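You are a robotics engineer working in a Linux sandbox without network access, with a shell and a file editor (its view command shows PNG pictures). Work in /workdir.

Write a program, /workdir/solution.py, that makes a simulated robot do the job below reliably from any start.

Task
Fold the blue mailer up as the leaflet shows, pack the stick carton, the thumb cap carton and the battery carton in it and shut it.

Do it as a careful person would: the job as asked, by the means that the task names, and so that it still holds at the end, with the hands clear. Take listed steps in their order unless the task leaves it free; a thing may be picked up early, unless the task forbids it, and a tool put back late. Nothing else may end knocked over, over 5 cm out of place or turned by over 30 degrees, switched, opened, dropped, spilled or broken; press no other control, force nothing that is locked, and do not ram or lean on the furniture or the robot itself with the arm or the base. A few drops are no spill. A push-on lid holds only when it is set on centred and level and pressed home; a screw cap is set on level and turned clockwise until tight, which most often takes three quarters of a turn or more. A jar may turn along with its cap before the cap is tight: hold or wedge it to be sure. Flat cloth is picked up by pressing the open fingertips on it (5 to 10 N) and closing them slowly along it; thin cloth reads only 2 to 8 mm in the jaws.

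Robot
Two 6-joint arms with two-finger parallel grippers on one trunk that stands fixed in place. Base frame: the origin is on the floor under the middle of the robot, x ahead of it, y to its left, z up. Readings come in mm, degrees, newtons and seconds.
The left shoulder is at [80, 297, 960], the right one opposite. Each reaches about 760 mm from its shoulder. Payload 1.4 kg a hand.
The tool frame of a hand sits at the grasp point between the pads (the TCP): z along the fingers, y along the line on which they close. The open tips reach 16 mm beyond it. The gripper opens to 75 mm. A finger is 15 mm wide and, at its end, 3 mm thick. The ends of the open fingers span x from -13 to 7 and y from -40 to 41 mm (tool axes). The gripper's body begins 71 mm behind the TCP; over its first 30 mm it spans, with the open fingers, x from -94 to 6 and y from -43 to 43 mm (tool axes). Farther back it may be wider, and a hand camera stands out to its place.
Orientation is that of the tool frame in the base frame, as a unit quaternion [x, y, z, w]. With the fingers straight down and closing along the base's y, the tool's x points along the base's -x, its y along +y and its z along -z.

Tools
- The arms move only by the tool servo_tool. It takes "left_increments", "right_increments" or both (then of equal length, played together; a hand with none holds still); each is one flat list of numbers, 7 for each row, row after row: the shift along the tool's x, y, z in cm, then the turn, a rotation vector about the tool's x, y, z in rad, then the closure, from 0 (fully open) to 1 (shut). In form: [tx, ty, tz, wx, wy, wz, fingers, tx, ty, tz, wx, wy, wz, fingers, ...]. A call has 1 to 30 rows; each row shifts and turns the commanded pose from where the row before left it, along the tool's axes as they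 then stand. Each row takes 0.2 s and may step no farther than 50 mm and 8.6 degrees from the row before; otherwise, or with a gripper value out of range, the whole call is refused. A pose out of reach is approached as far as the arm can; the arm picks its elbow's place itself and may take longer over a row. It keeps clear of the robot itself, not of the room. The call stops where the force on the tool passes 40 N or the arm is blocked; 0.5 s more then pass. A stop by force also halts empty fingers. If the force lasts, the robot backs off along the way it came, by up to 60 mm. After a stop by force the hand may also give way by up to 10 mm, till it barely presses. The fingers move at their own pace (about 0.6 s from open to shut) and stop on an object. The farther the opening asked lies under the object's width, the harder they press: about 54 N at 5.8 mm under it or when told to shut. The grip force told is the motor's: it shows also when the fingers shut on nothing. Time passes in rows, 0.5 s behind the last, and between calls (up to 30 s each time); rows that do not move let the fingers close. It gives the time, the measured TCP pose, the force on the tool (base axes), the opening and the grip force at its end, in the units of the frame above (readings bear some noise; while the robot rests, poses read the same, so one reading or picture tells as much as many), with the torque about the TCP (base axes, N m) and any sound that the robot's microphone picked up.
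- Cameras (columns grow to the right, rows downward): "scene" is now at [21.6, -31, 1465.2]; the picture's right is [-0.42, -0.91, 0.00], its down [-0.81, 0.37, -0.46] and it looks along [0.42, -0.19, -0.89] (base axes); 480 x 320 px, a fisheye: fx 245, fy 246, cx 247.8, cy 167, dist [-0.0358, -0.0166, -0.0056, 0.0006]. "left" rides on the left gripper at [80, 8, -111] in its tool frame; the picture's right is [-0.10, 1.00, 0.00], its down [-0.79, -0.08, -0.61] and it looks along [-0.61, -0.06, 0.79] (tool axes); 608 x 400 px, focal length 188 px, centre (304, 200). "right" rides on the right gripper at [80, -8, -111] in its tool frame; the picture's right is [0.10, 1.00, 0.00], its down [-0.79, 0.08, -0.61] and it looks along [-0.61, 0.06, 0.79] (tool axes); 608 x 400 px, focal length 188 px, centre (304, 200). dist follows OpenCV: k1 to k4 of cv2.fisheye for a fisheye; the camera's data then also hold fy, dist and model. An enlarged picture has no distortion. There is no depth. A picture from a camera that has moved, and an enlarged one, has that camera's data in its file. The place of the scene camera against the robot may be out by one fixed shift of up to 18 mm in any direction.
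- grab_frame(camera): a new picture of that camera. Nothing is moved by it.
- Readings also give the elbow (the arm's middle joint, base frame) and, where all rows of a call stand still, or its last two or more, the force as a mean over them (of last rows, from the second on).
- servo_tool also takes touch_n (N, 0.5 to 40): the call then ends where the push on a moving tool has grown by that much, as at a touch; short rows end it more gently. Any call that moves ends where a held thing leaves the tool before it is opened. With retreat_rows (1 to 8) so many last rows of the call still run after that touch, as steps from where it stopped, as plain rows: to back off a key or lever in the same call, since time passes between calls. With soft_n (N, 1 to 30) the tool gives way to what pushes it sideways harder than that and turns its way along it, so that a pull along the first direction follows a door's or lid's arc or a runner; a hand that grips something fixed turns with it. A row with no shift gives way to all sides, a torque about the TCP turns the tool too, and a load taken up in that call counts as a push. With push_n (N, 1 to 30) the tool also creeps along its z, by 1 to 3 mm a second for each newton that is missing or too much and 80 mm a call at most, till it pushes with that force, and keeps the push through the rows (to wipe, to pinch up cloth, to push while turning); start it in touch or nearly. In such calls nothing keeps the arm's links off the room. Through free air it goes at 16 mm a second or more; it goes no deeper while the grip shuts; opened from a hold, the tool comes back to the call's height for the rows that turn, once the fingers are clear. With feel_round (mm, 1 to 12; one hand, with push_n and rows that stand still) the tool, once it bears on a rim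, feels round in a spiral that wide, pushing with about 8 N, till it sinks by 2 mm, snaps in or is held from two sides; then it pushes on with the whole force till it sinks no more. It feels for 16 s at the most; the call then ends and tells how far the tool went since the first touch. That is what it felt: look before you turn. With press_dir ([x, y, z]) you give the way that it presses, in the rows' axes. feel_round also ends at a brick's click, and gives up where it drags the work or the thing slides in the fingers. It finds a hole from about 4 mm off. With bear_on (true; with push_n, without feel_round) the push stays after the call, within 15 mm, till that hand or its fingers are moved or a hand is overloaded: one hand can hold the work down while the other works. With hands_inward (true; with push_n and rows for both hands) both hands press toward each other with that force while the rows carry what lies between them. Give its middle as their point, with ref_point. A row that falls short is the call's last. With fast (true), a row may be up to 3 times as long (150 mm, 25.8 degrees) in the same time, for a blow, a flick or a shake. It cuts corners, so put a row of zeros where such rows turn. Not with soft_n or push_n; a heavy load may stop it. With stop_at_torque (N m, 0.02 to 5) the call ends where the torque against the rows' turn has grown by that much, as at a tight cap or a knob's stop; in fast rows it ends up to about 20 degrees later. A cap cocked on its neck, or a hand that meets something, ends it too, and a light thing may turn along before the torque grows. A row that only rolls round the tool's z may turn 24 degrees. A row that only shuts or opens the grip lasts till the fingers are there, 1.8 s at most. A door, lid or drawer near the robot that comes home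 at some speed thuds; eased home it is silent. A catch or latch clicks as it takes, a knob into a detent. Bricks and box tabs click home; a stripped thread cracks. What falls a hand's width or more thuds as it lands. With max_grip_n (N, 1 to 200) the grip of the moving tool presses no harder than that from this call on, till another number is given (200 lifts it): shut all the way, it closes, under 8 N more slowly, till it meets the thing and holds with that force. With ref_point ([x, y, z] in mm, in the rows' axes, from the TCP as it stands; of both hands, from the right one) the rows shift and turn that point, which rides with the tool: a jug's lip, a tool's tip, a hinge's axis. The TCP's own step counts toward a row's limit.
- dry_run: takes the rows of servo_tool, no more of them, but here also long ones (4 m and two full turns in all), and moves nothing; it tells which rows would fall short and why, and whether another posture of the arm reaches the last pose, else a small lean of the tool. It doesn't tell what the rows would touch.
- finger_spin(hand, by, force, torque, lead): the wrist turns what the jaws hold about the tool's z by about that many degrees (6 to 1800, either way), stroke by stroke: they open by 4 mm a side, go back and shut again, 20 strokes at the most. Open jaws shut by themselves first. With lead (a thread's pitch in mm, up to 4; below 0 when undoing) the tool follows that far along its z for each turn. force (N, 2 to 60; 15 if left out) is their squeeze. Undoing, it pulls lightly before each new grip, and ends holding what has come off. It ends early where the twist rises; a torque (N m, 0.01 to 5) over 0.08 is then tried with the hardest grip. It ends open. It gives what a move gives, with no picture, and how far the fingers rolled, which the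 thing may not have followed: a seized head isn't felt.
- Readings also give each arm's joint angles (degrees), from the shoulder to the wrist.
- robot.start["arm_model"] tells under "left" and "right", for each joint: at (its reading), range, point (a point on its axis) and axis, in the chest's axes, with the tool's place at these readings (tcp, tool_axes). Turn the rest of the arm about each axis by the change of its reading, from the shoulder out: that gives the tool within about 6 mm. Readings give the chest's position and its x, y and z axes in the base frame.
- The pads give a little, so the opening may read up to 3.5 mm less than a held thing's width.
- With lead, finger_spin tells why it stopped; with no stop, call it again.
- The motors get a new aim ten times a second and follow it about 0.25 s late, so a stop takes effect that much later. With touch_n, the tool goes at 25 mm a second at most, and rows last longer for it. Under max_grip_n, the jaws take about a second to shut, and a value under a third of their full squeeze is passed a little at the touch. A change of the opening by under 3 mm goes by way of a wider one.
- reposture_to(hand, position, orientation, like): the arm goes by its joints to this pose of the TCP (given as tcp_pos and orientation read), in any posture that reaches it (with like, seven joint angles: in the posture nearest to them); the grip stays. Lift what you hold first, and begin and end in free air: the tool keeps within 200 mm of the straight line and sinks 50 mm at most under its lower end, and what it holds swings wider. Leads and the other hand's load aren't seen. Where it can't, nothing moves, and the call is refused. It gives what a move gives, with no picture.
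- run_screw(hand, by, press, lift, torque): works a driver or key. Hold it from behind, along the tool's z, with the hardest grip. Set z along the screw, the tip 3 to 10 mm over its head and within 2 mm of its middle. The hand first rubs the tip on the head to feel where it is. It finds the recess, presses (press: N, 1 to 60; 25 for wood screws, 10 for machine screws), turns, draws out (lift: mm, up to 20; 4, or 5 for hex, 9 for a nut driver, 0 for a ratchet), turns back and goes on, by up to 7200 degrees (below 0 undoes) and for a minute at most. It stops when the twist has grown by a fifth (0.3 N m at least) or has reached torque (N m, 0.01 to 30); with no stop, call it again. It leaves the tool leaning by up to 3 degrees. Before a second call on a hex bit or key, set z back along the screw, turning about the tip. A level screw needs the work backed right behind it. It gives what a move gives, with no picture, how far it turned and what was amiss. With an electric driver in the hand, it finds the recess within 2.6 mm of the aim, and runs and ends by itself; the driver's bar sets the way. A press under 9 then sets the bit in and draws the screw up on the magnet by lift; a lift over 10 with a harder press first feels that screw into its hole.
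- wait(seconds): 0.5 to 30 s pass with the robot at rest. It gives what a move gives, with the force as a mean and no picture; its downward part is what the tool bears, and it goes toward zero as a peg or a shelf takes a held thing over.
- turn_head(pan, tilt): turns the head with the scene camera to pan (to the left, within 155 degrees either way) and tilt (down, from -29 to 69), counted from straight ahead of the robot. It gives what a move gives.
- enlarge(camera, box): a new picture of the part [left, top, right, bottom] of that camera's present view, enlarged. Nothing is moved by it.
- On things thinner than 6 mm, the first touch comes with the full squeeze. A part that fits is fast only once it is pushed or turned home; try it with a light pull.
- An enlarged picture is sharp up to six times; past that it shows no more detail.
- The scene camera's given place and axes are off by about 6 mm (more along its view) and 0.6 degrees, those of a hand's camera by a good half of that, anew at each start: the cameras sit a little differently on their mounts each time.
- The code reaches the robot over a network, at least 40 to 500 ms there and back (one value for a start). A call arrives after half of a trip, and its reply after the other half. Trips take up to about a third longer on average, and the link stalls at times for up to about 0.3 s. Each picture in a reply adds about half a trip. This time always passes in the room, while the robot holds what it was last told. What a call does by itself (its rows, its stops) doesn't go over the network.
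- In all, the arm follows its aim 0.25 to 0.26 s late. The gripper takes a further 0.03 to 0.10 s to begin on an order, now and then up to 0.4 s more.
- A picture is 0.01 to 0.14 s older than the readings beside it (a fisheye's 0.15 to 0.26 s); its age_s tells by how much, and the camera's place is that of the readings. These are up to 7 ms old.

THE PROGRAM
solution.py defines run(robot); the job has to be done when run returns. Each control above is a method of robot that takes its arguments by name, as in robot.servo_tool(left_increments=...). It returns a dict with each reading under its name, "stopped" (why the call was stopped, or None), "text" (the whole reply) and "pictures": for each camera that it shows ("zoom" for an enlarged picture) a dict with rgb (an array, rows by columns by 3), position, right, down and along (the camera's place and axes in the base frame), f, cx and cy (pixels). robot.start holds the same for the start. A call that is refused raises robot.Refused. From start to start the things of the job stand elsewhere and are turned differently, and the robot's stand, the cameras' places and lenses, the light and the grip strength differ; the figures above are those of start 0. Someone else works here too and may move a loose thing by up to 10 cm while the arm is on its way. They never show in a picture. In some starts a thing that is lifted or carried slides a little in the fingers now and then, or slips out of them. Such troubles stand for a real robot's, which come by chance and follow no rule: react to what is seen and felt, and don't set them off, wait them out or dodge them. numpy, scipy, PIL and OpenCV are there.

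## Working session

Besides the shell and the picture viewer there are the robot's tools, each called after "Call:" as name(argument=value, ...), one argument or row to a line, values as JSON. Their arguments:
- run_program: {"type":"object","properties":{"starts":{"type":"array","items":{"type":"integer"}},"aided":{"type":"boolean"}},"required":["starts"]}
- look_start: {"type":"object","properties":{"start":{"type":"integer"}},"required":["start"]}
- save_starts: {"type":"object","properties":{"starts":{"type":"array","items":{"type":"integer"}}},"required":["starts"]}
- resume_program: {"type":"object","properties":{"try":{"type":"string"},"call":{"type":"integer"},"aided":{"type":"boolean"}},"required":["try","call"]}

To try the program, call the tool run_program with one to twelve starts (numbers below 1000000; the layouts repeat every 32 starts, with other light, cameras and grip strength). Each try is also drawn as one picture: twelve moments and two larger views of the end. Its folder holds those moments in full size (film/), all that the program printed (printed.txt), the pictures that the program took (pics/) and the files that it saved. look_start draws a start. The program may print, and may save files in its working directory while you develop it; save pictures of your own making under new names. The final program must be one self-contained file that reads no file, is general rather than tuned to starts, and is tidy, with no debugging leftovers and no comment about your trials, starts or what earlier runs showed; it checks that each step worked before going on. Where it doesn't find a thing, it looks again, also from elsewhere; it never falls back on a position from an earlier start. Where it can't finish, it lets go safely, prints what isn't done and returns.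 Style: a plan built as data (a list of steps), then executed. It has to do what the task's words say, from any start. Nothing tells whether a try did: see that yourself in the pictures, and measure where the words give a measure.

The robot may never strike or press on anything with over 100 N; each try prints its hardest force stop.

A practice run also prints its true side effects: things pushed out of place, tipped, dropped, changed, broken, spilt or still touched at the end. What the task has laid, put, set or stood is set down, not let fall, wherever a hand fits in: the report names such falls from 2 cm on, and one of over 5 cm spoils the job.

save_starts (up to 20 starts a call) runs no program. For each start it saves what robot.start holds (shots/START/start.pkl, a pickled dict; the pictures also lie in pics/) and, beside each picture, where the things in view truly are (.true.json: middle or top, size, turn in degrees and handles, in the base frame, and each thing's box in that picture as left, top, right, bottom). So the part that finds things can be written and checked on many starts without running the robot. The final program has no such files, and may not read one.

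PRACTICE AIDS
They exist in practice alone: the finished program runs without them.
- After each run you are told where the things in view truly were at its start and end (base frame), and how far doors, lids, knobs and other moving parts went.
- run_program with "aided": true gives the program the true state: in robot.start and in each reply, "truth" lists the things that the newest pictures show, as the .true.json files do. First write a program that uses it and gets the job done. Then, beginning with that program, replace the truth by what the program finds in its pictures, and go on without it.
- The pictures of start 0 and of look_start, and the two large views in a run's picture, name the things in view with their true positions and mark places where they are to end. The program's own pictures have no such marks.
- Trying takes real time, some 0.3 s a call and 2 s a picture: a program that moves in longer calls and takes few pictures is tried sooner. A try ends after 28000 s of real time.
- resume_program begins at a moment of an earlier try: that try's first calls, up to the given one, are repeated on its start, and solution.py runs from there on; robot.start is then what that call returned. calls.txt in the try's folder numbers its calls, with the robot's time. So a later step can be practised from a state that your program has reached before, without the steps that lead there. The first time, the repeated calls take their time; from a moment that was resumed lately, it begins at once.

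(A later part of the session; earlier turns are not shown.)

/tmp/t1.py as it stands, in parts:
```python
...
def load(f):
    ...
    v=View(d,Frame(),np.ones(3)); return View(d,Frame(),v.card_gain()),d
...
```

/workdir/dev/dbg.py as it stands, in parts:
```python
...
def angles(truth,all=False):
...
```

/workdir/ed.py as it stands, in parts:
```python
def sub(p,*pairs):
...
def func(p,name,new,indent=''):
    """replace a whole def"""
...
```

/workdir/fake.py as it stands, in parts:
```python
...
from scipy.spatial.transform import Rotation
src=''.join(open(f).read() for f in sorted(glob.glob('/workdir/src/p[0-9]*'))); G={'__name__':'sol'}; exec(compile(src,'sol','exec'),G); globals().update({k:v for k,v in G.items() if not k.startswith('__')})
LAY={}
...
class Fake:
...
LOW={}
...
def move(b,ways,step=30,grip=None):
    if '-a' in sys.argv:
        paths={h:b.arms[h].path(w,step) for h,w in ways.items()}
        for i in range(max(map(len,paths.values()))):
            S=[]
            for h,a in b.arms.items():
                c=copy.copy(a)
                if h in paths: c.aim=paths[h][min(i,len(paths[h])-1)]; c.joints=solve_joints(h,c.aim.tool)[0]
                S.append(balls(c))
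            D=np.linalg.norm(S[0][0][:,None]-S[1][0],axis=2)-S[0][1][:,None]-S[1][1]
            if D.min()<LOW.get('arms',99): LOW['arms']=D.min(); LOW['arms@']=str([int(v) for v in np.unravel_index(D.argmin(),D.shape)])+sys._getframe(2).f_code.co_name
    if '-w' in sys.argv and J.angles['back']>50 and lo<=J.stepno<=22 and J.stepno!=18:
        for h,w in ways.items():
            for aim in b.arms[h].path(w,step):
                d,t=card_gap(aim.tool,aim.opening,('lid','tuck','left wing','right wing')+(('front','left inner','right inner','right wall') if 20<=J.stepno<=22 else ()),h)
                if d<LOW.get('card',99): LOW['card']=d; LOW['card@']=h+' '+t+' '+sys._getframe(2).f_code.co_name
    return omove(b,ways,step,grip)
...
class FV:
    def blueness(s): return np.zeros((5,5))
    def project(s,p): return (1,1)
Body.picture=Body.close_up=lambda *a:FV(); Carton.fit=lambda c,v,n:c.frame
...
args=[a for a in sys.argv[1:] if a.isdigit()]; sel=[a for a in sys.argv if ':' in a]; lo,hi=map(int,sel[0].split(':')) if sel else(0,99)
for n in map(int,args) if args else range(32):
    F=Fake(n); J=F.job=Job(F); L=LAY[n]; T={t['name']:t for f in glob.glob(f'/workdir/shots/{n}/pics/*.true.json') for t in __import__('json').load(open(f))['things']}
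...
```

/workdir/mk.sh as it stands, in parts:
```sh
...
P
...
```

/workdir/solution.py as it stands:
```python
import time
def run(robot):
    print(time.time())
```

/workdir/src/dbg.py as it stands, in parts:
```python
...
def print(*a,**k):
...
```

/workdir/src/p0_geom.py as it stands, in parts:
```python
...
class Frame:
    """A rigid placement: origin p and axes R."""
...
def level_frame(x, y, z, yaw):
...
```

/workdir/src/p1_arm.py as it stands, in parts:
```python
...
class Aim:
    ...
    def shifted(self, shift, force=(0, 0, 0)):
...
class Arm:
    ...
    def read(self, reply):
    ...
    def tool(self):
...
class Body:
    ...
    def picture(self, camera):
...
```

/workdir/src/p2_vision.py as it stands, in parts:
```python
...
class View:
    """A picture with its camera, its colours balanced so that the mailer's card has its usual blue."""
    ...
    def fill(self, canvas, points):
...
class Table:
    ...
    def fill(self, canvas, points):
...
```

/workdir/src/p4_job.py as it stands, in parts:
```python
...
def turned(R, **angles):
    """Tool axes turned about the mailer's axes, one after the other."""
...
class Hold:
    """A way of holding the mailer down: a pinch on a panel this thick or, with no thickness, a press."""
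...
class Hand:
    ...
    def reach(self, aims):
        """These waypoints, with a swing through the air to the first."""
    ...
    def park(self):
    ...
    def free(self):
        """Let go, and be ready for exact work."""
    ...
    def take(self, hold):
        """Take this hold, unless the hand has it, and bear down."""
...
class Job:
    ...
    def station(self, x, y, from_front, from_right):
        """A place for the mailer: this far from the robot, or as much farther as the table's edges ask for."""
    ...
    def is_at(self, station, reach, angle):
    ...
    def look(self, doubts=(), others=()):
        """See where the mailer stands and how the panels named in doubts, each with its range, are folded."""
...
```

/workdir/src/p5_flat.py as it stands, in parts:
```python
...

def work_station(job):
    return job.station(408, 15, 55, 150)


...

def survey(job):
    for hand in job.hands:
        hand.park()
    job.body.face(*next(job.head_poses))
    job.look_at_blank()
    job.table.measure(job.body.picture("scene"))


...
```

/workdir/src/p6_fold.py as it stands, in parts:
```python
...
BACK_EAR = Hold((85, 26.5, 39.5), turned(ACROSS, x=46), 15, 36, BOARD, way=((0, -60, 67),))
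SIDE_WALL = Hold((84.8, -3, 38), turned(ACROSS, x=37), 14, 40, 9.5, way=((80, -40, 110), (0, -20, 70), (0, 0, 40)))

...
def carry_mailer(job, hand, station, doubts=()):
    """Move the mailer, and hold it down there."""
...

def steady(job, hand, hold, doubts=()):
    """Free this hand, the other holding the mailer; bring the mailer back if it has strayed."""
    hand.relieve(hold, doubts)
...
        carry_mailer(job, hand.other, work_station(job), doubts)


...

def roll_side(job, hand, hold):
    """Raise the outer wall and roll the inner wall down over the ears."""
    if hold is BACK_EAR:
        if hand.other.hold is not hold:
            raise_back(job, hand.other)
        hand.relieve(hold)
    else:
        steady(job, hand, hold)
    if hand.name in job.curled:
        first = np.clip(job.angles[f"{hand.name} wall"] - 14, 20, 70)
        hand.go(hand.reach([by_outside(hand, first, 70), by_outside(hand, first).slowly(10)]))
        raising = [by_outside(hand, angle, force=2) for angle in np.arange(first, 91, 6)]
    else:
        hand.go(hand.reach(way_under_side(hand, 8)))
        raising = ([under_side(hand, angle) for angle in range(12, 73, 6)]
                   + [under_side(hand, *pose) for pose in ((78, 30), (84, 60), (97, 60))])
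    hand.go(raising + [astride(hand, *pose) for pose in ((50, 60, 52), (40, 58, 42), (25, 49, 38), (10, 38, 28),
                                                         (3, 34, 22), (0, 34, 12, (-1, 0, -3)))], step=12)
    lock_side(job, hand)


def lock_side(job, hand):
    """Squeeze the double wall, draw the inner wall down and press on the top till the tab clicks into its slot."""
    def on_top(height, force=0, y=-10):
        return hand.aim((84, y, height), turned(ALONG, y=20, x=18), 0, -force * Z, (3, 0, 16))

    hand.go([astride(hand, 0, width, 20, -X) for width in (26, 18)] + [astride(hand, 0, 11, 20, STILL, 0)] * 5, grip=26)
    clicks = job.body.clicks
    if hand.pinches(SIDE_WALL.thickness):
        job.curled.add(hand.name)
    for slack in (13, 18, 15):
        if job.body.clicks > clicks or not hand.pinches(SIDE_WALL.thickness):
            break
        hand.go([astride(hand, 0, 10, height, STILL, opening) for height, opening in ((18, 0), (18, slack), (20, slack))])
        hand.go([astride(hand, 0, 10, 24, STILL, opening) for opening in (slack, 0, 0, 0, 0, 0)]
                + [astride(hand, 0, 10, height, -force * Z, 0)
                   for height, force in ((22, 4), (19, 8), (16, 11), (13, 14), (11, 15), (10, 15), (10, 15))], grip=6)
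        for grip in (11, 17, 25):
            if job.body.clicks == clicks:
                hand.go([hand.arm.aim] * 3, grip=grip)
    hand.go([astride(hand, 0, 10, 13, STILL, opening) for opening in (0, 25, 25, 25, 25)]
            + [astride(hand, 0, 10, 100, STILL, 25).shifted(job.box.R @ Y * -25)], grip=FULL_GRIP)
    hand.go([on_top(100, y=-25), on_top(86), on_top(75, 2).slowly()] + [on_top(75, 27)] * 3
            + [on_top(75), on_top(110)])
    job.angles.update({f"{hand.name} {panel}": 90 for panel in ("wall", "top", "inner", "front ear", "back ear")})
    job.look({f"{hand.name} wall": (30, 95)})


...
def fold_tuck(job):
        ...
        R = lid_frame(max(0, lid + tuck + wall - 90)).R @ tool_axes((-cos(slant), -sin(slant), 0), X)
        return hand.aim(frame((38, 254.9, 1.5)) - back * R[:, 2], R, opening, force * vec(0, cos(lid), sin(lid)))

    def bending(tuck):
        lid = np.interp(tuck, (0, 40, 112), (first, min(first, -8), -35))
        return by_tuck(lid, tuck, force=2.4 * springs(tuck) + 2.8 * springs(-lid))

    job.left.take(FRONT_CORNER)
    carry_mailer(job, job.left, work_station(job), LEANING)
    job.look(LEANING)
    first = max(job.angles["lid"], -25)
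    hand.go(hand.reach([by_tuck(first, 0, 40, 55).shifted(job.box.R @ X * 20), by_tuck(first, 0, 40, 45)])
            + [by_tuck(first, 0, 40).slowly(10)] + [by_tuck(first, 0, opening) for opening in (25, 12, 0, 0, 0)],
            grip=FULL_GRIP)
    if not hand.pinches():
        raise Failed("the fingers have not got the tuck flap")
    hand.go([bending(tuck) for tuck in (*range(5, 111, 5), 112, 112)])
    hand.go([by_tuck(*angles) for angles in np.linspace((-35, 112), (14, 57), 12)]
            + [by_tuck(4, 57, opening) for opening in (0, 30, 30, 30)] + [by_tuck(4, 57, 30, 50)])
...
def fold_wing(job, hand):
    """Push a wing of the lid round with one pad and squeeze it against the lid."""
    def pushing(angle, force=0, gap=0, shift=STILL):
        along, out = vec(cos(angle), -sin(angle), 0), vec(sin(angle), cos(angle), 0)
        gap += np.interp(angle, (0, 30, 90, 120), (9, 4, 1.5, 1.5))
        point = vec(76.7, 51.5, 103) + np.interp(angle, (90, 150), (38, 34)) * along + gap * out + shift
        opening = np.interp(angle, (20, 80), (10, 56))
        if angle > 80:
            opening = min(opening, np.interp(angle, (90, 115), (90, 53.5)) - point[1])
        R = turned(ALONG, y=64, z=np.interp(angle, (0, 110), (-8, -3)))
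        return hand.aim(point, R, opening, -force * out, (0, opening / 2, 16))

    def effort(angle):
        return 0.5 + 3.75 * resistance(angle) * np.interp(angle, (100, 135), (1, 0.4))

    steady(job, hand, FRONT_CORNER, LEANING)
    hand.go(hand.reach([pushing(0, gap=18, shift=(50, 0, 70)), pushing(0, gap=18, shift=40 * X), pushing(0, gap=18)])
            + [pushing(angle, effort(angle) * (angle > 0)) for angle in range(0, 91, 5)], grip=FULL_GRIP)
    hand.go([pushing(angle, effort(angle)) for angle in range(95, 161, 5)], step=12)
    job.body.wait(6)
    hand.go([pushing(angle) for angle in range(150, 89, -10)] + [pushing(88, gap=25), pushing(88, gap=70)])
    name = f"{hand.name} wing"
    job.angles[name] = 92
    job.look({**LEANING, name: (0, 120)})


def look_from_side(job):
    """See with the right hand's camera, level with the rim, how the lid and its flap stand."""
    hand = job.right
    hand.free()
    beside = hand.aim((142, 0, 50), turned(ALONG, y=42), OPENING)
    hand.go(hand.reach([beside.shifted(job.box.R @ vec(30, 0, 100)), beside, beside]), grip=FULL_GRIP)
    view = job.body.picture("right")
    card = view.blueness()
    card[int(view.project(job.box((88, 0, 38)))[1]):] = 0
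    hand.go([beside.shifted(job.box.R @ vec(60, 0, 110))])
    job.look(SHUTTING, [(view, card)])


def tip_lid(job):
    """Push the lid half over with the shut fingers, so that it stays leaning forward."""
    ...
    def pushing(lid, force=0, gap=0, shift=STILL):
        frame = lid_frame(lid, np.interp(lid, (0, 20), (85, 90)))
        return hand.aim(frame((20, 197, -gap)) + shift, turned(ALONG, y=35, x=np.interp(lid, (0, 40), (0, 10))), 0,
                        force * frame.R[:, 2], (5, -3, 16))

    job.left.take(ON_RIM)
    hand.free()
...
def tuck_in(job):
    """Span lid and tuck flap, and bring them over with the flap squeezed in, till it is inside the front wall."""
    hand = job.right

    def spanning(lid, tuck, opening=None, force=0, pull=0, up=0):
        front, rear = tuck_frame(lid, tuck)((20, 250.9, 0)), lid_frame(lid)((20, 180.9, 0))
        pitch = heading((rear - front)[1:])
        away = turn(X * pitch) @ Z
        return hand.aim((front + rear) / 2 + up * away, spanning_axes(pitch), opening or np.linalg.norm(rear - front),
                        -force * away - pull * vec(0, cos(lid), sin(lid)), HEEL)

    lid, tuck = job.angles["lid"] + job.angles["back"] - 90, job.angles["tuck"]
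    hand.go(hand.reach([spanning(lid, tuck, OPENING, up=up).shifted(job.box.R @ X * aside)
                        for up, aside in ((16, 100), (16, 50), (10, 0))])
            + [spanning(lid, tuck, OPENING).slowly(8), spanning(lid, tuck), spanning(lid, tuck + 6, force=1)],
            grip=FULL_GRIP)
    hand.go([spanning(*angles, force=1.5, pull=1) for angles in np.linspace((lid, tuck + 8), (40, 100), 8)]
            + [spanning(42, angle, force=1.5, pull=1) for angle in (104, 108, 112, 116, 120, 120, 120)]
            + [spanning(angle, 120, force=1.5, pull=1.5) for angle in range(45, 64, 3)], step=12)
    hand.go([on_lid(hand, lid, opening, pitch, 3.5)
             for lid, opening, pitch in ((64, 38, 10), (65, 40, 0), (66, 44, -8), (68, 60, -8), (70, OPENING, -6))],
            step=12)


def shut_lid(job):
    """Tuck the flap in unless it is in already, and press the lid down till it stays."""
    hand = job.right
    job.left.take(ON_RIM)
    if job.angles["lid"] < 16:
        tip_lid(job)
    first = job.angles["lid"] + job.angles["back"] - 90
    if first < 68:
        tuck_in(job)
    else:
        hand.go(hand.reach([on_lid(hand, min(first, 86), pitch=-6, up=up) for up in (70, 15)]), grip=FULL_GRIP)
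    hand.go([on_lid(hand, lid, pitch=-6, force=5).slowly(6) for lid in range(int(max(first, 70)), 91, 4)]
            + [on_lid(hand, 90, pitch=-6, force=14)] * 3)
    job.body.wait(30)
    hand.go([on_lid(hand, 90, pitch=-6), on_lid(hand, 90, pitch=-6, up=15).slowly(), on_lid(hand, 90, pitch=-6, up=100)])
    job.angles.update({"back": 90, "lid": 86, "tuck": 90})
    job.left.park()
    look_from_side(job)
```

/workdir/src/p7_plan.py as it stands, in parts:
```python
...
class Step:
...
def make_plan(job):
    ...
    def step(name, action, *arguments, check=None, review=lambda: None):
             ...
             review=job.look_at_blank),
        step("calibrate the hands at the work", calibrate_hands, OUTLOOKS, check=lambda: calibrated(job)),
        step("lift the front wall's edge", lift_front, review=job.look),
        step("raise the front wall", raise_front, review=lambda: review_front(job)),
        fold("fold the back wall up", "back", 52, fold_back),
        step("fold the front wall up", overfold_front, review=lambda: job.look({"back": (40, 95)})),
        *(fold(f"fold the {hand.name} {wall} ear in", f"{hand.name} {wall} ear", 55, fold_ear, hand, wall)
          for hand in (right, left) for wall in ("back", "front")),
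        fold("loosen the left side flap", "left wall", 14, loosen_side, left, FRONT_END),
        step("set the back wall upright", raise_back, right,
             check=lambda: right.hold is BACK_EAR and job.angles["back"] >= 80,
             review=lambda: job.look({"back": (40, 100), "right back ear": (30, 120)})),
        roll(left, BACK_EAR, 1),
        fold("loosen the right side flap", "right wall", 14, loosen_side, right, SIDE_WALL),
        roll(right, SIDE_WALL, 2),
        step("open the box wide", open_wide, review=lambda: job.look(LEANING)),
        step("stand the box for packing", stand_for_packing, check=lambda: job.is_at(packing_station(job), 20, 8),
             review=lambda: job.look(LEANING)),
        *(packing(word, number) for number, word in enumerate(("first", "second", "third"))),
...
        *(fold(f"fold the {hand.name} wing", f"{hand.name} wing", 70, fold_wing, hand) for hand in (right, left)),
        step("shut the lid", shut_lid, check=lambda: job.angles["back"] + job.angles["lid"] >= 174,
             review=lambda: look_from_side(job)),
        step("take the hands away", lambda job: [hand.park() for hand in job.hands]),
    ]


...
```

```bash
cd /workdir; cat > x2.py <<'E'
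import sys; sys.argv=['x','-a','99:99']
s=open('fake.py').read(); exec(s[:s.index('for n in map(int')])
F=Fake(3); J=F.job=Job(F); J.table.front,J.table.right=230,-238; J.log=[]
for x,y,yaw,leanx,leany in((386,12,0,37,0),(386,12,-3,37,0),(386,12,3,37,0),(396,15,0,37,0),(408,15,0,37,0),(408,60,0,37,0),(408,15,0,37,5),(408,15,0,42,0),(408,15,0,32,0)):
    J.box=level_frame(x,y,740,yaw-90); G['work_station']=lambda j:J.box; G['SIDE_WALL'].R=turned(ACROSS,x=leanx,y=leany); J.curled=set(); J.stepno=17
    for h in J.hands: h.park()
    J.left.take(SIDE_WALL); LOW.clear(); G['roll_side'](J,J.right,SIDE_WALL); print(x,y,yaw,leanx,leany,{k:(round(v) if not isinstance(v,str) else v) for k,v in LOW.items() if k in('arms','arms@','lc','rc','rm','lm')})
J.curled={'right','left'}; G['SIDE_WALL'].R=turned(ACROSS,x=37)
for w in (30,50,90):
    J.angles['right wall']=J.angles['left wall']=w; LOW.clear(); G['roll_side'](J,J.right,SIDE_WALL); print(w,LOW)
J.left.park(); J.right.take(BACK_EAR)
for w in (30,50,90):
    J.angles['right wall']=J.angles['left wall']=w; LOW.clear(); G['roll_side'](J,J.left,BACK_EAR); print(w,LOW)
E
python3 x2.py; python3 rep.py 101_start3 17 roll_side 2>&1 | awk '$1==262' | head -12 | cut -c1-150
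```

```text
386 12 0 37 0 {'lm': 41, 'lc': 14, 'rm': 21, 'rc': 11, 'arms': 15, 'arms@': '[34, 34]roll_side'}
386 12 -3 37 0 {'lm': 41, 'lc': 18, 'rm': 18, 'rc': 8, 'arms': 17, 'arms@': '[34, 34]roll_side'}
386 12 3 37 0 {'lm': 42, 'lc': 10, 'rm': 21, 'rc': 15, 'arms': 14, 'arms@': '[34, 34]roll_side'}
396 15 0 37 0 {'lm': 43, 'lc': 23, 'rm': 21, 'rc': 21, 'arms': 18, 'arms@': '[34, 34]roll_side'}
408 15 0 37 0 {'lm': 45, 'lc': 34, 'rm': 21, 'rc': 32, 'arms': 20, 'arms@': '[34, 34]roll_side'}
408 60 0 37 0 {'lm': 38, 'lc': 32, 'rm': 21, 'rc': 34, 'arms': 24, 'arms@': '[34, 34]roll_side'}
408 15 0 37 5 {'lm': 42, 'lc': 32, 'rm': 21, 'rc': 32, 'arms': 37, 'arms@': '[34, 34]roll_side'}
408 15 0 42 0 {'lm': 40, 'lc': 26, 'rm': 21, 'rc': 32, 'arms': 20, 'arms@': '[34, 34]roll_side'}
408 15 0 32 0 {'lm': 50, 'lc': 44, 'rm': 21, 'rc': 32, 'arms': 23, 'arms@': '[34, 34]roll_side'}
30 {'arms': np.float64(19.896880865284388), 'arms@': '[34, 34]roll_side', 'rows': 186, 'll': np.float64(32.2087707593157), 'll@': '[-85. -13.  51.] q[ 37.  27. 130.   2. 108.  30.]', 'lm': np.float64(44.912362941887324), 'lm@': '[-85. -13.  51.] q[ 37.  27. 130.   2. 108.  30.]', 'lc': np.float64(36.682659207835684), 'lc@': '[-85. -13.  51.] q[ 37.  27. 130.   2. 108.  30.]', 'rl': np.float64(-37.8147878044704), 'rl@': '[ 87. -15.  90.] q[ 37.  29. 124.  24.  81. -53.]', 'rm': np.float64(25.414866374112222), 'rm@': '[176. -44.  91.] q[  0.  19. 150. -32.  43.  35.]', 'rc': np.float64(31.542463755067075), 'rc@': '[ 85. -14.  23.] q[ 40.  36. 126.  -0. 109.  34.]'}
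50 {'arms': np.float64(19.896880865284388), 'arms@': '[34, 34]roll_side', 'rows': 185, 'll': np.float64(32.2087707593157), 'll@': '[-85. -13.  51.] q[ 37.  27. 130.   2. 108.  30.]', 'lm': np.float64(44.912362941887324), 'lm@': '[-85. -13.  51.] q[ 37.  27. 130.   2. 108.  30.]', 'lc': np.float64(36.682659207835684), 'lc@': '[-85. -13.  51.] q[ 37.  27. 130.   2. 108.  30.]', 'rl': np.float64(-37.8147878044704), 'rl@': '[ 87. -15.  90.] q[ 37.  29. 124.  24.  81. -53.]', 'rm': np.float64(25.639633677592542), 'rm@': '[170. -44. 104.] q[  1.  14. 149. -30.  44.  36.]', 'rc': np.float64(31.542463755067047), 'rc@': '[ 85. -14.  23.] q[ 40.  36. 126.  -0. 109.  34.]'}
90 {'arms': np.float64(19.896880865284388), 'arms@': '[34, 34]roll_side', 'rows': 179, 'll': np.float64(32.2087707593157), 'll@': '[-85. -13.  51.] q[ 37.  27. 130.   2. 108.  30.]', 'lm': np.float64(44.912362941887324), 'lm@': '[-85. -13.  51.] q[ 37.  27. 130.   2. 108.  30.]', 'lc': np.float64(36.682659207835684), 'lc@': '[-85. -13.  51.] q[ 37.  27. 130.   2. 108.  30.]', 'rl': np.float64(-37.8147878044704), 'rl@': '[ 87. -15.  90.] q[ 37.  29. 124.  24.  81. -53.]', 'rm': np.float64(26.137879082408887), 'rm@': '[147. -44. 122.] q[  6.  10. 149. -28.  48.  41.]', 'rc': np.float64(31.54246375506702), 'rc@': '[ 85. -14.  23.] q[ 40.  36. 126.  -0. 109.  34.]'}
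30 {'rows': 186, 'rl': np.float64(11.469987615293292), 'rl@': '[85. 15. 51.] q[ 40.  34. 127.  -6. 113.  30.]', 'rm': np.float64(48.28601841928473), 'rm@': '[85. 15. 51.] q[ 40.  34. 127.  -6. 113.  30.]', 'rc': np.float64(51.35091228537138), 'rc@': '[85. 15. 51.] q[ 40.  34. 127.  -6. 113.  30.]', 'll': np.float64(-34.47401570562238), 'll@': '[-87. -15.  90.] q[ 33.  25. 129.  23.  80. -56.]', 'lm': np.float64(20.916180275635085), 'lm@': '[-376. -121.  213.] q[-20.   2. 109.  67.  87. -18.]', 'lc': np.float64(29.992730328957833), 'lc@': '[-85. -14.  23.] q[ 36.  33. 131.  -4. 107.  31.]', 'arms': np.float64(21.460679631319422), 'arms@': '[34, 34]roll_side'}
50 {'arms': np.float64(21.460679631319422), 'arms@': '[34, 34]roll_side', 'rows': 184, 'rl': np.float64(11.469987615293292), 'rl@': '[85. 15. 51.] q[ 40.  34. 127.  -6. 113.  30.]', 'rm': np.float64(48.28601841928473), 'rm@': '[85. 15. 51.] q[ 40.  34. 127.  -6. 113.  30.]', 'rc': np.float64(51.35091228537138), 'rc@': '[85. 15. 51.] q[ 40.  34. 127.  -6. 113.  30.]', 'll': np.float64(-34.47401570562238), 'll@': '[-87. -15.  90.] q[ 33.  25. 129.  23.  80. -56.]', 'lm': np.float64(26.660653455374273), 'lm@': '[-80. -14.  83.] q[ 18.  23. 148. -48.  65.  49.]', 'lc': np.float64(29.99273032895772), 'lc@': '[-85. -14.  23.] q[ 36.  33. 131.  -4. 107.  31.]'}
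90 {'arms': np.float64(21.460679631319422), 'arms@': '[34, 34]roll_side', 'rows': 178, 'rl': np.float64(11.469987615293292), 'rl@': '[85. 15. 51.] q[ 40.  34. 127.  -6. 113.  30.]', 'rm': np.float64(48.28601841928473), 'rm@': '[85. 15. 51.] q[ 40.  34. 127.  -6. 113.  30.]', 'rc': np.float64(51.35091228537138), 'rc@': '[85. 15. 51.] q[ 40.  34. 127.  -6. 113.  30.]', 'll': np.float64(-34.47401570562238), 'll@': '[-87. -15.  90.] q[ 33.  25. 129.  23.  80. -56.]', 'lm': np.float64(26.660653455374273), 'lm@': '[-80. -14.  83.] q[ 18.  23. 148. -48.  65.  49.]', 'lc': np.float64(29.992730328957606), 'lc@': '[-85. -14.  23.] q[ 36.  33. 131.  -4. 107.  31.]'}
262 1 r [77. -4. 20.] cmd [73. -4. 24.] low 16 [ 7. 13. 16.] q [ 45.  28. 125.  -5. 116.  38.] m 50
262 2 r [81. -4. 20.] cmd [74. -3. 25.] low 16 [ 7.  9. 16.] q [ 45.  28. 126.  -5. 116.  37.] m 49
262 3 r [84. -4. 20.] cmd [84. -4. 23.] low 16 [ 7.  0. 16.] q [ 44.  27. 127.  -6. 115.  37.] m 48
262 4 r [84. -4. 20.] cmd [84. -4. 23.] low 16 [ 7.  0. 16.] q [ 44.  27. 127.  -6. 115.  37.] m 48
262 5 r [84. -4. 20.] cmd [84. -4. 23.] low 16 [ 7.  0. 16.] q [ 44.  27. 127.  -6. 115.  37.] m 48
262 6 r [84. -4. 20.] cmd [84. -4. 23.] low 16 [ 7.  0. 16.] q [ 44.  27. 127.  -6. 115.  37.] m 48
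262 7 r [84. -4. 20.] cmd [84. -4. 23.] low 16 [ 7.  0. 16.] q [ 44.  27. 127.  -6. 115.  37.] m 48
```

```bash
cd /workdir; python3 - <<'E'
from ed import *
sub('p6',('SIDE_WALL = Hold((84.8, -3, 38), turned(ACROSS, x=37), 14, 40, 9.5, way=((80, -40, 110), (0, -20, 70), (0, 0, 40)))','SIDE_WALL = Hold((84.8, -3, 38), turned(ACROSS, x=37, y=2), 14, 40, 9.5,\n                 way=((80, -40, 110), (0, -20, 70), (0, 0, 40)))'))
E
sed 's#/workdir/src/p#/workdir/keep/src_101/p#' fake.py > /tmp/fake101.py; python3 /tmp/fake101.py 0 -a 22:25 | grep -v resync
(python3 fake.py $(seq 0 15) > /tmp/f0.txt & python3 fake.py $(seq 16 31) > /tmp/f1.txt; wait); cat /tmp/f0.txt /tmp/f1.txt | cut -c1-170
```

```text
0 22 fold the tuck flap 130 arms=10 [8, 8]fold_tuck
0 c:o(506, -224) c:w(500, -164) | | d:g(506, -122)
0 c:o(518, -224) c:w(512, -164) | | d:g(570, -96)
1 c:g(590, -140) c:w(656, -140) c:o(518, -140) | |
2 c:o(518, -254) | |
3 c:w(510, -214) c:g(516, -142) c:o(582, -214) | |
4 c:o(514, -168) d:g(570, -75) c:g(580, -168) d:w(617, 15) c:w(646, -168) | |
5 c:w(514, -208) c:g(508, -136) c:o(586, -208) | |
6 c:o(526, -206) c:g(532, -134) c:w(598, -206) | |
7 c:w(514, -174) c:o(586, -174) c:g(604, -102) | |
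8 c:w(512, -156) c:g(578, -156) c:o(650, -156) | |
9 c:o(514, -168) c:w(586, -168) d:g(581, -6) c:g(628, -96) | |
10 17 roll the right wall over 189 rl=-40 [ 87. -15.  90.] q[ 40.  31. 121.  25.  82. -50.]
10 23 fold the tuck flap 145 rm=2 [ 47. 103. 207.] q[ 27.  56.  29.  74.  60. -58.]
10 c:o(650, -76) c:w(512, -88) d:g(571, 26) c:g(578, -88) | |
11 c:o(514, -300) c:w(514, -228) | |
12 c:o(622, -206) c:w(616, -122) | |
13 c:g(512, -156) c:w(578, -156) d:o(435, -21) c:o(620, -84) | |
14 c:g(510, -216) c:w(510, -144) c:o(582, -216) | |
15 c:o(518, -212) c:g(512, -140) | |
16 c:w(588, -270) | | d:o(609, -187)
17 c:w(514, -108) d:o(582, 5) c:o(586, -108) | |
18 FAILED clear the cartons away there is no room for the cartons
18 17 roll the right wall over 189 rl=-44 [ 87. -15.  90.] q[ 37.  34. 118.  26.  81. -52.]
18 FAILED pack the third carton the thumb cap carton is out of reach
18 23 fold the tuck flap 142 rm=-1 [123. 114. 242.] q[ 15.  60.  15.  89.  49. -67.]
18 c:o(586, -94) | | d:w(682, -66) d:w(639, -82)
19 c:o(518, -304) c:g(590, -304) | |
20 c:g(508, -142) c:o(574, -142) c:w(646, -142) | |
21 c:w(620, -162) c:g(512, -174) c:o(614, -90) | |
22 c:o(586, -244) | |
23 c:w(514, -260) | | d:g(617, -158)
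24 | |
25 c:g(508, -206) c:o(574, -206) | |
26 c:o(514, -202) c:w(586, -202) c:g(556, -130) | |
27 17 roll the right wall over 189 rl=-39 [ 87. -15.  90.] q[ 39.  30. 123.  24.  82. -51.]
27 c:o(516, -100) c:g(672, -88) | |
28 c:w(514, -296) c:o(538, -236) c:g(580, -308) | |
29 c:w(608, -240) c:o(608, -156) | |
30 c:o(514, -116) c:w(586, -116) c:g(652, -116) | |
31 c:o(514, -158) c:g(580, -158) c:w(616, -86) | |
```

```bash
cd /workdir; cat > x3.py <<'E'
from ds import *
ims=[]
for n in (0,7):
    d=pickle.load(open(f'shots/{n}/start.pkl','rb')); v=View(d['pictures']['right'],Frame(),np.ones(3)); T=Frame(d['right_tcp_pos'],Rotation.from_quat(d['right_orientation']).as_matrix())
    im=np.uint8(np.clip(v.rgb[...,::-1]*1.5,0,255)).copy(); c=np.zeros(im.shape[:2],np.float32)
    for s in(1,-1): v.fill(c,T([(10,s*34,20),(-10,s*34,20),(-60,s*34,-30),(-60,s*34,-71),(10,s*34,-71),(10,s*70,-71),(10,s*47,20)]))
    v.fill(c,T([(10,-70,-66),(10,70,-66),(10,70,-95),(10,-70,-95)]))
    im[c>0,2]=200; ims.append(im)
cv2.imwrite('m.png',np.hstack(ims))
E
python3 x3.py
```

```text
(no output)
```

View /workdir/m.png

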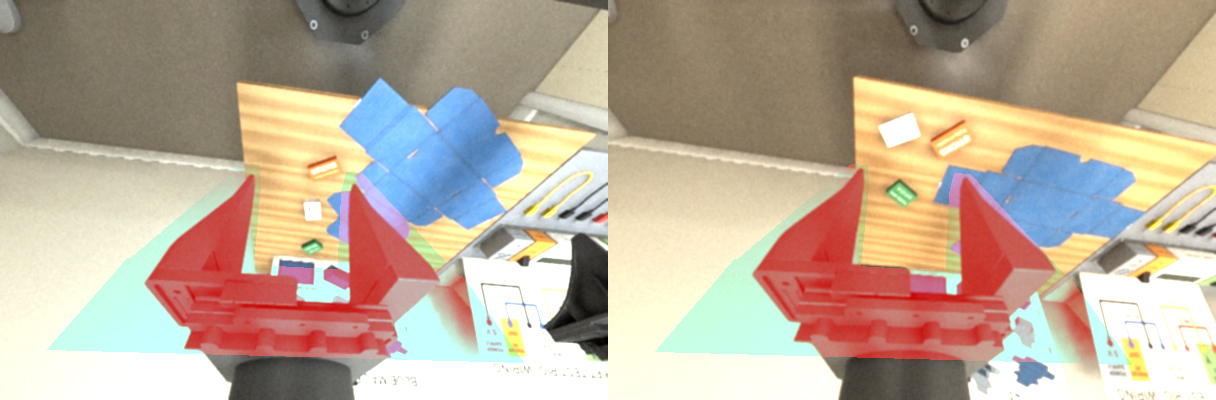

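```bash
cd /workdir; cat > e3.py <<'E'
from ed import *
func('p6','look_from_side','''
def look_from_side(job):
    """See with the right hand's camera, level with the top of the lid, how the lid and its flap stand."""
    hand = job.right
    hand.free()
    beside = hand.aim((130, 0, 108 + 85 * cos(np.clip(lid_slope(job), 25, 90))), turned(ALONG, y=62), OPENING)
    hand.go(hand.reach([beside.shifted(job.box.R @ vec(25, 0, 25)), beside, beside]), grip=FULL_GRIP)
    view = job.body.picture("right")
    card, fingertips = view.card(), int(view.project(hand.arm.tool(TIP))[1]) - 12
    card[:fingertips] = view.blueness()[:fingertips]
    job.look(SHUTTING, [(view, card)])
''')
sub('p6',('(5, -3, 16))\n\n    job.left.take(ON_RIM)','(5, 3, 16))\n\n    job.left.take(ON_RIM)'),
('def look_from_side(job):','''def lid_slope(job):
    """How far the lid has come over from the upright."""
    return job.angles["back"] + job.angles["lid"] - 90


def look_from_side(job):'''),
('lid, tuck = job.angles["lid"] + job.angles["back"] - 90, job.angles["tuck"]','lid, tuck = lid_slope(job), job.angles["tuck"]'),
('''    if job.angles["lid"] < 16:
        tip_lid(job)
    first = job.angles["lid"] + job.angles["back"] - 90
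''','''    first = lid_slope(job)
'''),
('on_top(75, 27)','on_top(75, 25)'),
('''def steady(job, hand, hold, doubts=()):''','''def steady(job, hand, hold, doubts=(), station=work_station):'''),
('''    if not job.is_at(work_station(job), 13, 6):
        carry_mailer(job, hand.other, work_station(job), doubts)''','''    if not job.is_at(station(job), 13, 6):
        carry_mailer(job, hand.other, station(job), doubts)'''),
('steady(job, hand, FRONT_CORNER, LEANING)','steady(job, hand, FRONT_CORNER, LEANING, closing_station)'),
('carry_mailer(job, job.left, work_station(job), LEANING)','carry_mailer(job, job.left, closing_station(job), LEANING)'),
('''    job.look(LEANING)
    first = max(''','''    first = max('''))
sub('p5',('def survey(job):','''def closing_station(job):
    return job.station(398, 15, 42, 130)


def survey(job):'''))
sub('p7',('''        step("shut the lid", shut_lid, check=lambda: job.angles["back"] + job.angles["lid"] >= 174,
             review=lambda: look_from_side(job)),
''','''        step("tip the lid forward", tip_lid, check=lambda: lid_slope(job) >= 12, review=lambda: look_from_side(job)),
        step("shut the lid", shut_lid, check=lambda: lid_slope(job) >= 84, review=lambda: look_from_side(job)),
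'''))
s=open('fake.py').read()
s=s.replace("    def project(s,p): return (1,1)","    card=blueness\n    def project(s,p): return (1,1)")
open('fake.py','w').write(s)
E
python3 e3.py; python3 fake.py 0 10 18 16 -a -v 23:28 | cut -c1-190; sed -n '/^def make_plan/,/^def perform/p' src/p7_plan.py | tail -32
```

```text
0 23 fold the tuck flap 148 arms=11 [8, 19]fold_tuck
0 24 fold the right wing 71
0 25 fold the left wing 89
0 26 tip the lid forward 99
0 27 shut the lid 105
0 28 take the hands away 22
0 c:o(518, -224) c:w(512, -164) | | d:g(570, -96)
10 23 fold the tuck flap 148 arms=11 [8, 19]fold_tuck
10 24 fold the right wing 71
10 25 fold the left wing 89
10 26 tip the lid forward 99
10 27 shut the lid 107
10 28 take the hands away 22
10 c:o(650, -76) c:w(512, -88) d:g(571, 26) c:g(578, -88) | |
18 FAILED clear the cartons away there is no room for the cartons
18 FAILED pack the third carton the thumb cap carton is out of reach
18 23 fold the tuck flap 139 rm=2 [107. 117. 242.] q[ 15.  53.  28.  83.  47. -70.] arms=11 [8, 19]fold_tuck
18 24 fold the right wing 71
18 25 fold the left wing 89
18 26 tip the lid forward 99
18 27 shut the lid 107
18 28 take the hands away 22
18 c:o(586, -94) | | d:w(682, -66) d:w(639, -82)
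16 23 fold the tuck flap 148 arms=11 [8, 19]fold_tuck
16 24 fold the right wing 71
16 25 fold the left wing 89
16 26 tip the lid forward 99
16 27 shut the lid 105
16 28 take the hands away 22
16 c:w(588, -270) | | d:o(609, -187)
        step("find the blank", survey),
        step("calibrate the hands", calibrate_hands, OUTLOOKS[:4], check=lambda: calibrated(job)),
        step("clear the cartons away", clear_cartons),
        step("lay the blank square", slide_blank, check=lambda: job.is_at(flat_station(job), 20, 6),
             review=job.look_at_blank),
        step("calibrate the hands at the work", calibrate_hands, OUTLOOKS, check=lambda: calibrated(job)),
        step("lift the front wall's edge", lift_front, review=job.look),
        step("raise the front wall", raise_front, review=lambda: review_front(job)),
        fold("fold the back wall up", "back", 52, fold_back),
        step("fold the front wall up", overfold_front, review=lambda: job.look({"back": (40, 95)})),
        *(fold(f"fold the {hand.name} {wall} ear in", f"{hand.name} {wall} ear", 55, fold_ear, hand, wall)
          for hand in (right, left) for wall in ("back", "front")),
        fold("loosen the left side flap", "left wall", 14, loosen_side, left, FRONT_END),
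        step("set the back wall upright", raise_back, right,
             check=lambda: right.hold is BACK_EAR and job.angles["back"] >= 80,
             review=lambda: job.look({"back": (40, 100), "right back ear": (30, 120)})),
        roll(left, BACK_EAR, 1),
        fold("loosen the right side flap", "right wall", 14, loosen_side, right, SIDE_WALL),
        roll(right, SIDE_WALL, 2),
        step("open the box wide", open_wide, review=lambda: job.look(LEANING)),
        step("stand the box for packing", stand_for_packing, check=lambda: job.is_at(packing_station(job), 20, 8),
             review=lambda: job.look(LEANING)),
        *(packing(word, number) for number, word in enumerate(("first", "second", "third"))),
        fold("fold the tuck flap", "tuck", 40, fold_tuck, **LEANING),
        *(fold(f"fold the {hand.name} wing", f"{hand.name} wing", 70, fold_wing, hand) for hand in (right, left)),
        step("tip the lid forward", tip_lid, check=lambda: lid_slope(job) >= 12, review=lambda: look_from_side(job)),
        step("shut the lid", shut_lid, check=lambda: lid_slope(job) >= 84, review=lambda: look_from_side(job)),
        step("take the hands away", lambda job: [hand.park() for hand in job.hands]),
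    ]


def perform(job, step):
```

```bash
cd /workdir; ./mk.sh "LOUD=2"; rm -rf keep/src_104; cp -r src keep/src_104
```

```text
(no output)
```

Call:
run_program(
  starts=[64,68,81,87,83,66,70,76,88,91,92,94],
  aided=true,
)

```text
start 64: the program ran to its end; ended at 692 s after 258 calls; force stops 1, the hardest at 40 N; side effects: spares box right inner is still touched; picture: runs/104_start64/film.png
truly, at the start (base frame, mm): blue mailer middle [409.0, 176.0, 741.0], turned -119.0 degrees; stick carton middle [423.0, -62.0, 748.0], turned 119.0 degrees; blue mailer inside top [413.0, 174.0, 743.0], turned -119.0 degrees; thumb cap carton middle [695.0, -46.0, 748.0], turned 136.0 degrees; battery carton middle [540.0, -68.0, 748.0], turned -167.0 degrees; blue mailer right front ear middle [282.0, 123.0, 741.0], turned to -0.0 degrees (shut 90.0, open 0.0); blue mailer front wall middle [333.0, 218.0, 741.0], turned to 0.0 degrees (shut 90.0, open 0.0); blue mailer right outer wall middle [349.0, 68.0, 741.0], turned to -0.0 degrees (shut 90.0, open 0.0); blue mailer right wall top middle [331.0, 34.0, 741.0], turned to -0.0 degrees (shut 90.0, open 0.0); blue mailer right inner wall middle [312.0, 0.0, 741.0], turned to -0.0 degrees (shut 90.0, open 0.0); blue mailer right back ear middle [432.0, 41.0, 741.0], turned to 0.0 degrees (shut 90.0, open 0.0); blue mailer left front ear middle [386.0, 312.0, 741.0], turned to -0.0 degrees (shut 90.0, open 0.0); blue mailer back wall middle [486.0, 134.0, 741.0], turned to -0.0 degrees (shut 90.0, open 0.0); blue mailer left outer wall middle [469.0, 285.0, 741.0], turned to -0.0 degrees (shut 90.0, open 0.0); blue mailer left back ear middle [536.0, 229.0, 741.0], turned to 0.0 degrees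 (shut 90.0, open 0.0); blue mailer left wall top middle [488.0, 319.0, 741.0], turned to -0.0 degrees (shut 90.0, open 0.0)
truly, at the end (base frame, mm): blue mailer middle [361.0, 96.0, 766.0], turned 179.0 degrees; stick carton middle [516.0, -206.0, 748.0], turned -1.0 degrees; blue mailer inside top [361.0, 92.0, 765.0], turned 179.0 degrees; thumb cap carton middle [695.0, -46.0, 748.0], turned 136.0 degrees; battery carton middle [497.0, -147.0, 748.0], turned -180.0 degrees; yellow lead middle [401.0, 474.0, 743.0]; black lead middle [401.0, 568.0, 743.0]; yellow plug middle [472.0, 451.0, 746.0], turned -90.0 degrees; yellow plug middle [472.0, 497.0, 746.0], turned -90.0 degrees; blue mailer tuck flap middle [355.0, -107.0, 867.0], turned to -0.8 degrees (shut 90.0, open 0.0); black plug middle [470.0, 545.0, 746.0], turned -90.0 degrees; blue mailer front wall middle [361.0, 131.0, 824.0], turned to 78.1 degrees (shut 90.0, open 0.0); blue mailer right front ear middle [278.0, 112.0, 816.0], turned to 94.6 degrees (shut 90.0, open 0.0); black plug middle [470.0, 591.0, 746.0], turned -90.0 degrees; red plug middle [473.0, 639.0, 746.0], turned -90.0 degrees; blue mailer right outer wall middle [237.0, 98.0, 768.0], turned to 3.8 degrees (shut 90.0, open 0.0)
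truly, parts that move: blue mailer right front ear turns from 90 (shut) to 0 (open) degrees: -0 at the start, -41.2 to 168.6 on the way, 94.6 at the end; blue mailer front wall turns from 90 (shut) to 0 (open) degrees: 0 at the start, -49.4 to 152 on the way, 78.1 at the end; blue mailer right outer wall turns from 90 (shut) to 0 (open) degrees: -0 at the start, -0.2 to 15.9 on the way, 3.8 at the end; blue mailer right wall top turns from 90 (shut) to 0 (open) degrees: -0 at the start, -0.5 to 4.9 on the way, -0.5 at the end; blue mailer right inner wall turns from 90 (shut) to 0 (open) degrees: -0 at the start, -0.3 to 0.9 on the way, -0.3 at the end; blue mailer right back ear turns from 90 (shut) to 0 (open) degrees: 0 at the start, 0 to 138.5 on the way, 62.4 at the end; blue mailer left front ear turns from 90 (shut) to 0 (open) degrees: -0 at the start, -41.2 to 165 on the way, 87.4 at the end; blue mailer back wall turns from 90 (shut) to 0 (open) degrees: -0 at the start, -0.4 to 139.2 on the way, 71.8 at the end
15 roll the left wall over a pose was out of reach

start 68: the program ran to its end; ended at 228 s after 122 calls; force stops 0; side effects: none; picture: runs/104_start68/film.png
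truly, at the start (base frame, mm): blue mailer middle [454.0, 231.0, 741.0], turned -76.0 degrees; stick carton middle [505.0, -78.0, 748.0], turned 29.0 degrees; blue mailer inside top [458.0, 232.0, 743.0], turned -76.0 degrees; thumb cap carton middle [641.0, -45.0, 748.0], turned 89.0 degrees; battery carton middle [654.0, 36.0, 748.0], turned 28.0 degrees; blue mailer front wall middle [370.0, 210.0, 741.0], turned to 0.0 degrees (shut 90.0, open 0.0); blue mailer right front ear middle [398.0, 106.0, 741.0], turned to -0.0 degrees (shut 90.0, open 0.0); blue mailer left front ear middle [345.0, 315.0, 741.0], turned to -0.0 degrees (shut 90.0, open 0.0); blue mailer right outer wall middle [485.0, 111.0, 741.0], turned to -0.0 degrees (shut 90.0, open 0.0); blue mailer left outer wall middle [424.0, 352.0, 741.0], turned to -0.0 degrees (shut 90.0, open 0.0); blue mailer right wall top middle [495.0, 74.0, 741.0], turned to -0.0 degrees (shut 90.0, open 0.0); blue mailer left wall top middle [414.0, 389.0, 741.0], turned to -0.0 degrees (shut 90.0, open 0.0); blue mailer right inner wall middle [504.0, 37.0, 741.0], turned to -0.0 degrees (shut 90.0, open 0.0); blue mailer back wall middle [539.0, 253.0, 741.0], turned to -0.0 degrees (shut 90.0, open 0.0); blue mailer left inner wall middle [405.0, 426.0, 741.0], turned to -0.0 degrees (shut 90.0, open 0.0); blue mailer right back ear middle [564.0, 148.0, 741.0], turned to 0.0 degrees (shut 90.0, open 0.0)
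truly, at the end (base frame, mm): blue mailer middle [454.0, 231.0, 741.0], turned -76.0 degrees; stick carton middle [517.0, -152.0, 748.0], turned 0.0 degrees; blue mailer inside top [458.0, 232.0, 743.0], turned -76.0 degrees; thumb cap carton middle [583.0, -153.0, 748.0], turned -1.0 degrees; battery carton middle [654.0, 36.0, 748.0], turned 28.0 degrees; blue mailer left front ear middle [345.0, 315.0, 741.0], turned to -0.0 degrees (shut 90.0, open 0.0); blue mailer left inner wall middle [405.0, 426.0, 741.0], turned to -0.0 degrees (shut 90.0, open 0.0); blue mailer left wall top middle [414.0, 389.0, 741.0], turned to -0.0 degrees (shut 90.0, open 0.0); blue mailer left outer wall middle [424.0, 352.0, 741.0], turned to -0.0 degrees (shut 90.0, open 0.0); yellow lead middle [451.0, 524.0, 743.0]; blue mailer front wall middle [370.0, 210.0, 741.0], turned to 0.0 degrees (shut 90.0, open 0.0); blue mailer left back ear middle [511.0, 357.0, 741.0], turned to 0.0 degrees (shut 90.0, open 0.0); yellow plug middle [522.0, 501.0, 746.0], turned -90.0 degrees; blue mailer back wall middle [539.0, 253.0, 741.0], turned to -0.0 degrees (shut 90.0, open 0.0); blue mailer left lid wing middle [595.0, 374.0, 741.0], turned to 0.0 degrees (shut 90.0, open 0.0); blue mailer right front ear middle [398.0, 106.0, 741.0], turned to -0.0 degrees (shut 90.0, open 0.0)
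truly, parts that move: blue mailer front wall turns from 90 (shut) to 0 (open) degrees: 0 at the start, 0 to 0 on the way, 0 at the end; blue mailer right front ear turns from 90 (shut) to 0 (open) degrees: -0 at the start, -0 to -0 on the way, -0 at the end; blue mailer left front ear turns from 90 (shut) to 0 (open) degrees: -0 at the start, -0 to -0 on the way, -0 at the end; blue mailer right outer wall turns from 90 (shut) to 0 (open) degrees: -0 at the start, -0 to -0 on the way, -0 at the end; blue mailer left outer wall turns from 90 (shut) to 0 (open) degrees: -0 at the start, -0 to -0 on the way, -0 at the end; blue mailer right wall top turns from 90 (shut) to 0 (open) degrees: -0 at the start, -0 to -0 on the way, -0 at the end; blue mailer left wall top turns from 90 (shut) to 0 (open) degrees: -0 at the start, -0 to -0 on the way, -0 at the end; blue mailer right inner wall turns from 90 (shut) to 0 (open) degrees: -0 at the start, -0 to -0 on the way, -0 at the end
2 clear the cartons away the battery carton is not where it was

start 81: the program ran to its end; ended at 1177 s after 411 calls; force stops 0; side effects: none; picture: runs/104_start81/film.png
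truly, at the start (base frame, mm): blue mailer middle [455.0, 277.0, 741.0], turned -83.0 degrees; stick carton middle [624.0, 29.0, 748.0], turned 82.0 degrees; blue mailer inside top [459.0, 277.0, 743.0], turned -83.0 degrees; thumb cap carton middle [682.0, -84.0, 748.0], turned -150.0 degrees; battery carton middle [593.0, -80.0, 748.0], turned 67.0 degrees; blue mailer front wall middle [369.0, 266.0, 741.0], turned to 0.0 degrees (shut 90.0, open 0.0); blue mailer left front ear middle [357.0, 373.0, 741.0], turned to -0.0 degrees (shut 90.0, open 0.0); blue mailer left outer wall middle [440.0, 400.0, 741.0], turned to -0.0 degrees (shut 90.0, open 0.0); blue mailer right front ear middle [383.0, 159.0, 741.0], turned to -0.0 degrees (shut 90.0, open 0.0); blue mailer left wall top middle [435.0, 438.0, 741.0], turned to -0.0 degrees (shut 90.0, open 0.0); blue mailer back wall middle [542.0, 287.0, 741.0], turned to -0.0 degrees (shut 90.0, open 0.0); blue mailer right outer wall middle [470.0, 154.0, 741.0], turned to -0.0 degrees (shut 90.0, open 0.0); blue mailer left back ear middle [527.0, 394.0, 741.0], turned to 0.0 degrees (shut 90.0, open 0.0); blue mailer left inner wall middle [431.0, 476.0, 741.0], turned to -0.0 degrees (shut 90.0, open 0.0); blue mailer right wall top middle [475.0, 115.0, 741.0], turned to -0.0 degrees (shut 90.0, open 0.0); blue mailer right back ear middle [553.0, 180.0, 741.0], turned to 0.0 degrees (shut 90.0, open 0.0)
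truly, at the end (base frame, mm): blue mailer middle [410.0, 17.0, 741.0], turned -88.0 degrees; stick carton middle [409.0, -8.0, 751.0], turned 2.0 degrees; blue mailer inside top [414.0, 17.0, 743.0], turned -88.0 degrees; thumb cap carton middle [420.0, 19.0, 768.0], turned -178.0 degrees; battery carton middle [405.0, 46.0, 751.0], turned 2.0 degrees; blue mailer right wall top middle [413.0, -68.0, 813.0], turned to 81.4 degrees (shut 90.0, open 0.0); blue mailer right lid wing middle [408.0, -57.0, 819.0], turned to 96.1 degrees (shut 90.0, open 0.0); blue mailer right outer wall middle [413.0, -71.0, 777.0], turned to 89.7 degrees (shut 90.0, open 0.0); blue mailer right inner wall middle [413.0, -64.0, 779.0], turned to 98.0 degrees (shut 90.0, open 0.0); blue mailer right back ear middle [441.0, -67.0, 775.0], turned to 89.5 degrees (shut 90.0, open 0.0); blue mailer right front ear middle [385.0, -69.0, 775.0], turned to 89.5 degrees (shut 90.0, open 0.0); blue mailer lid middle [419.0, 18.0, 841.0], turned to 54.5 degrees (shut 90.0, open 0.0); blue mailer tuck flap middle [347.0, 15.0, 863.0], turned to 45.2 degrees (shut 90.0, open 0.0); blue mailer back wall middle [461.0, 19.0, 777.0], turned to 91.1 degrees (shut 90.0, open 0.0); blue mailer front wall middle [359.0, 16.0, 777.0], turned to 91.1 degrees (shut 90.0, open 0.0); blue mailer left lid wing middle [403.0, 93.0, 819.0], turned to 92.3 degrees (shut 90.0, open 0.0)
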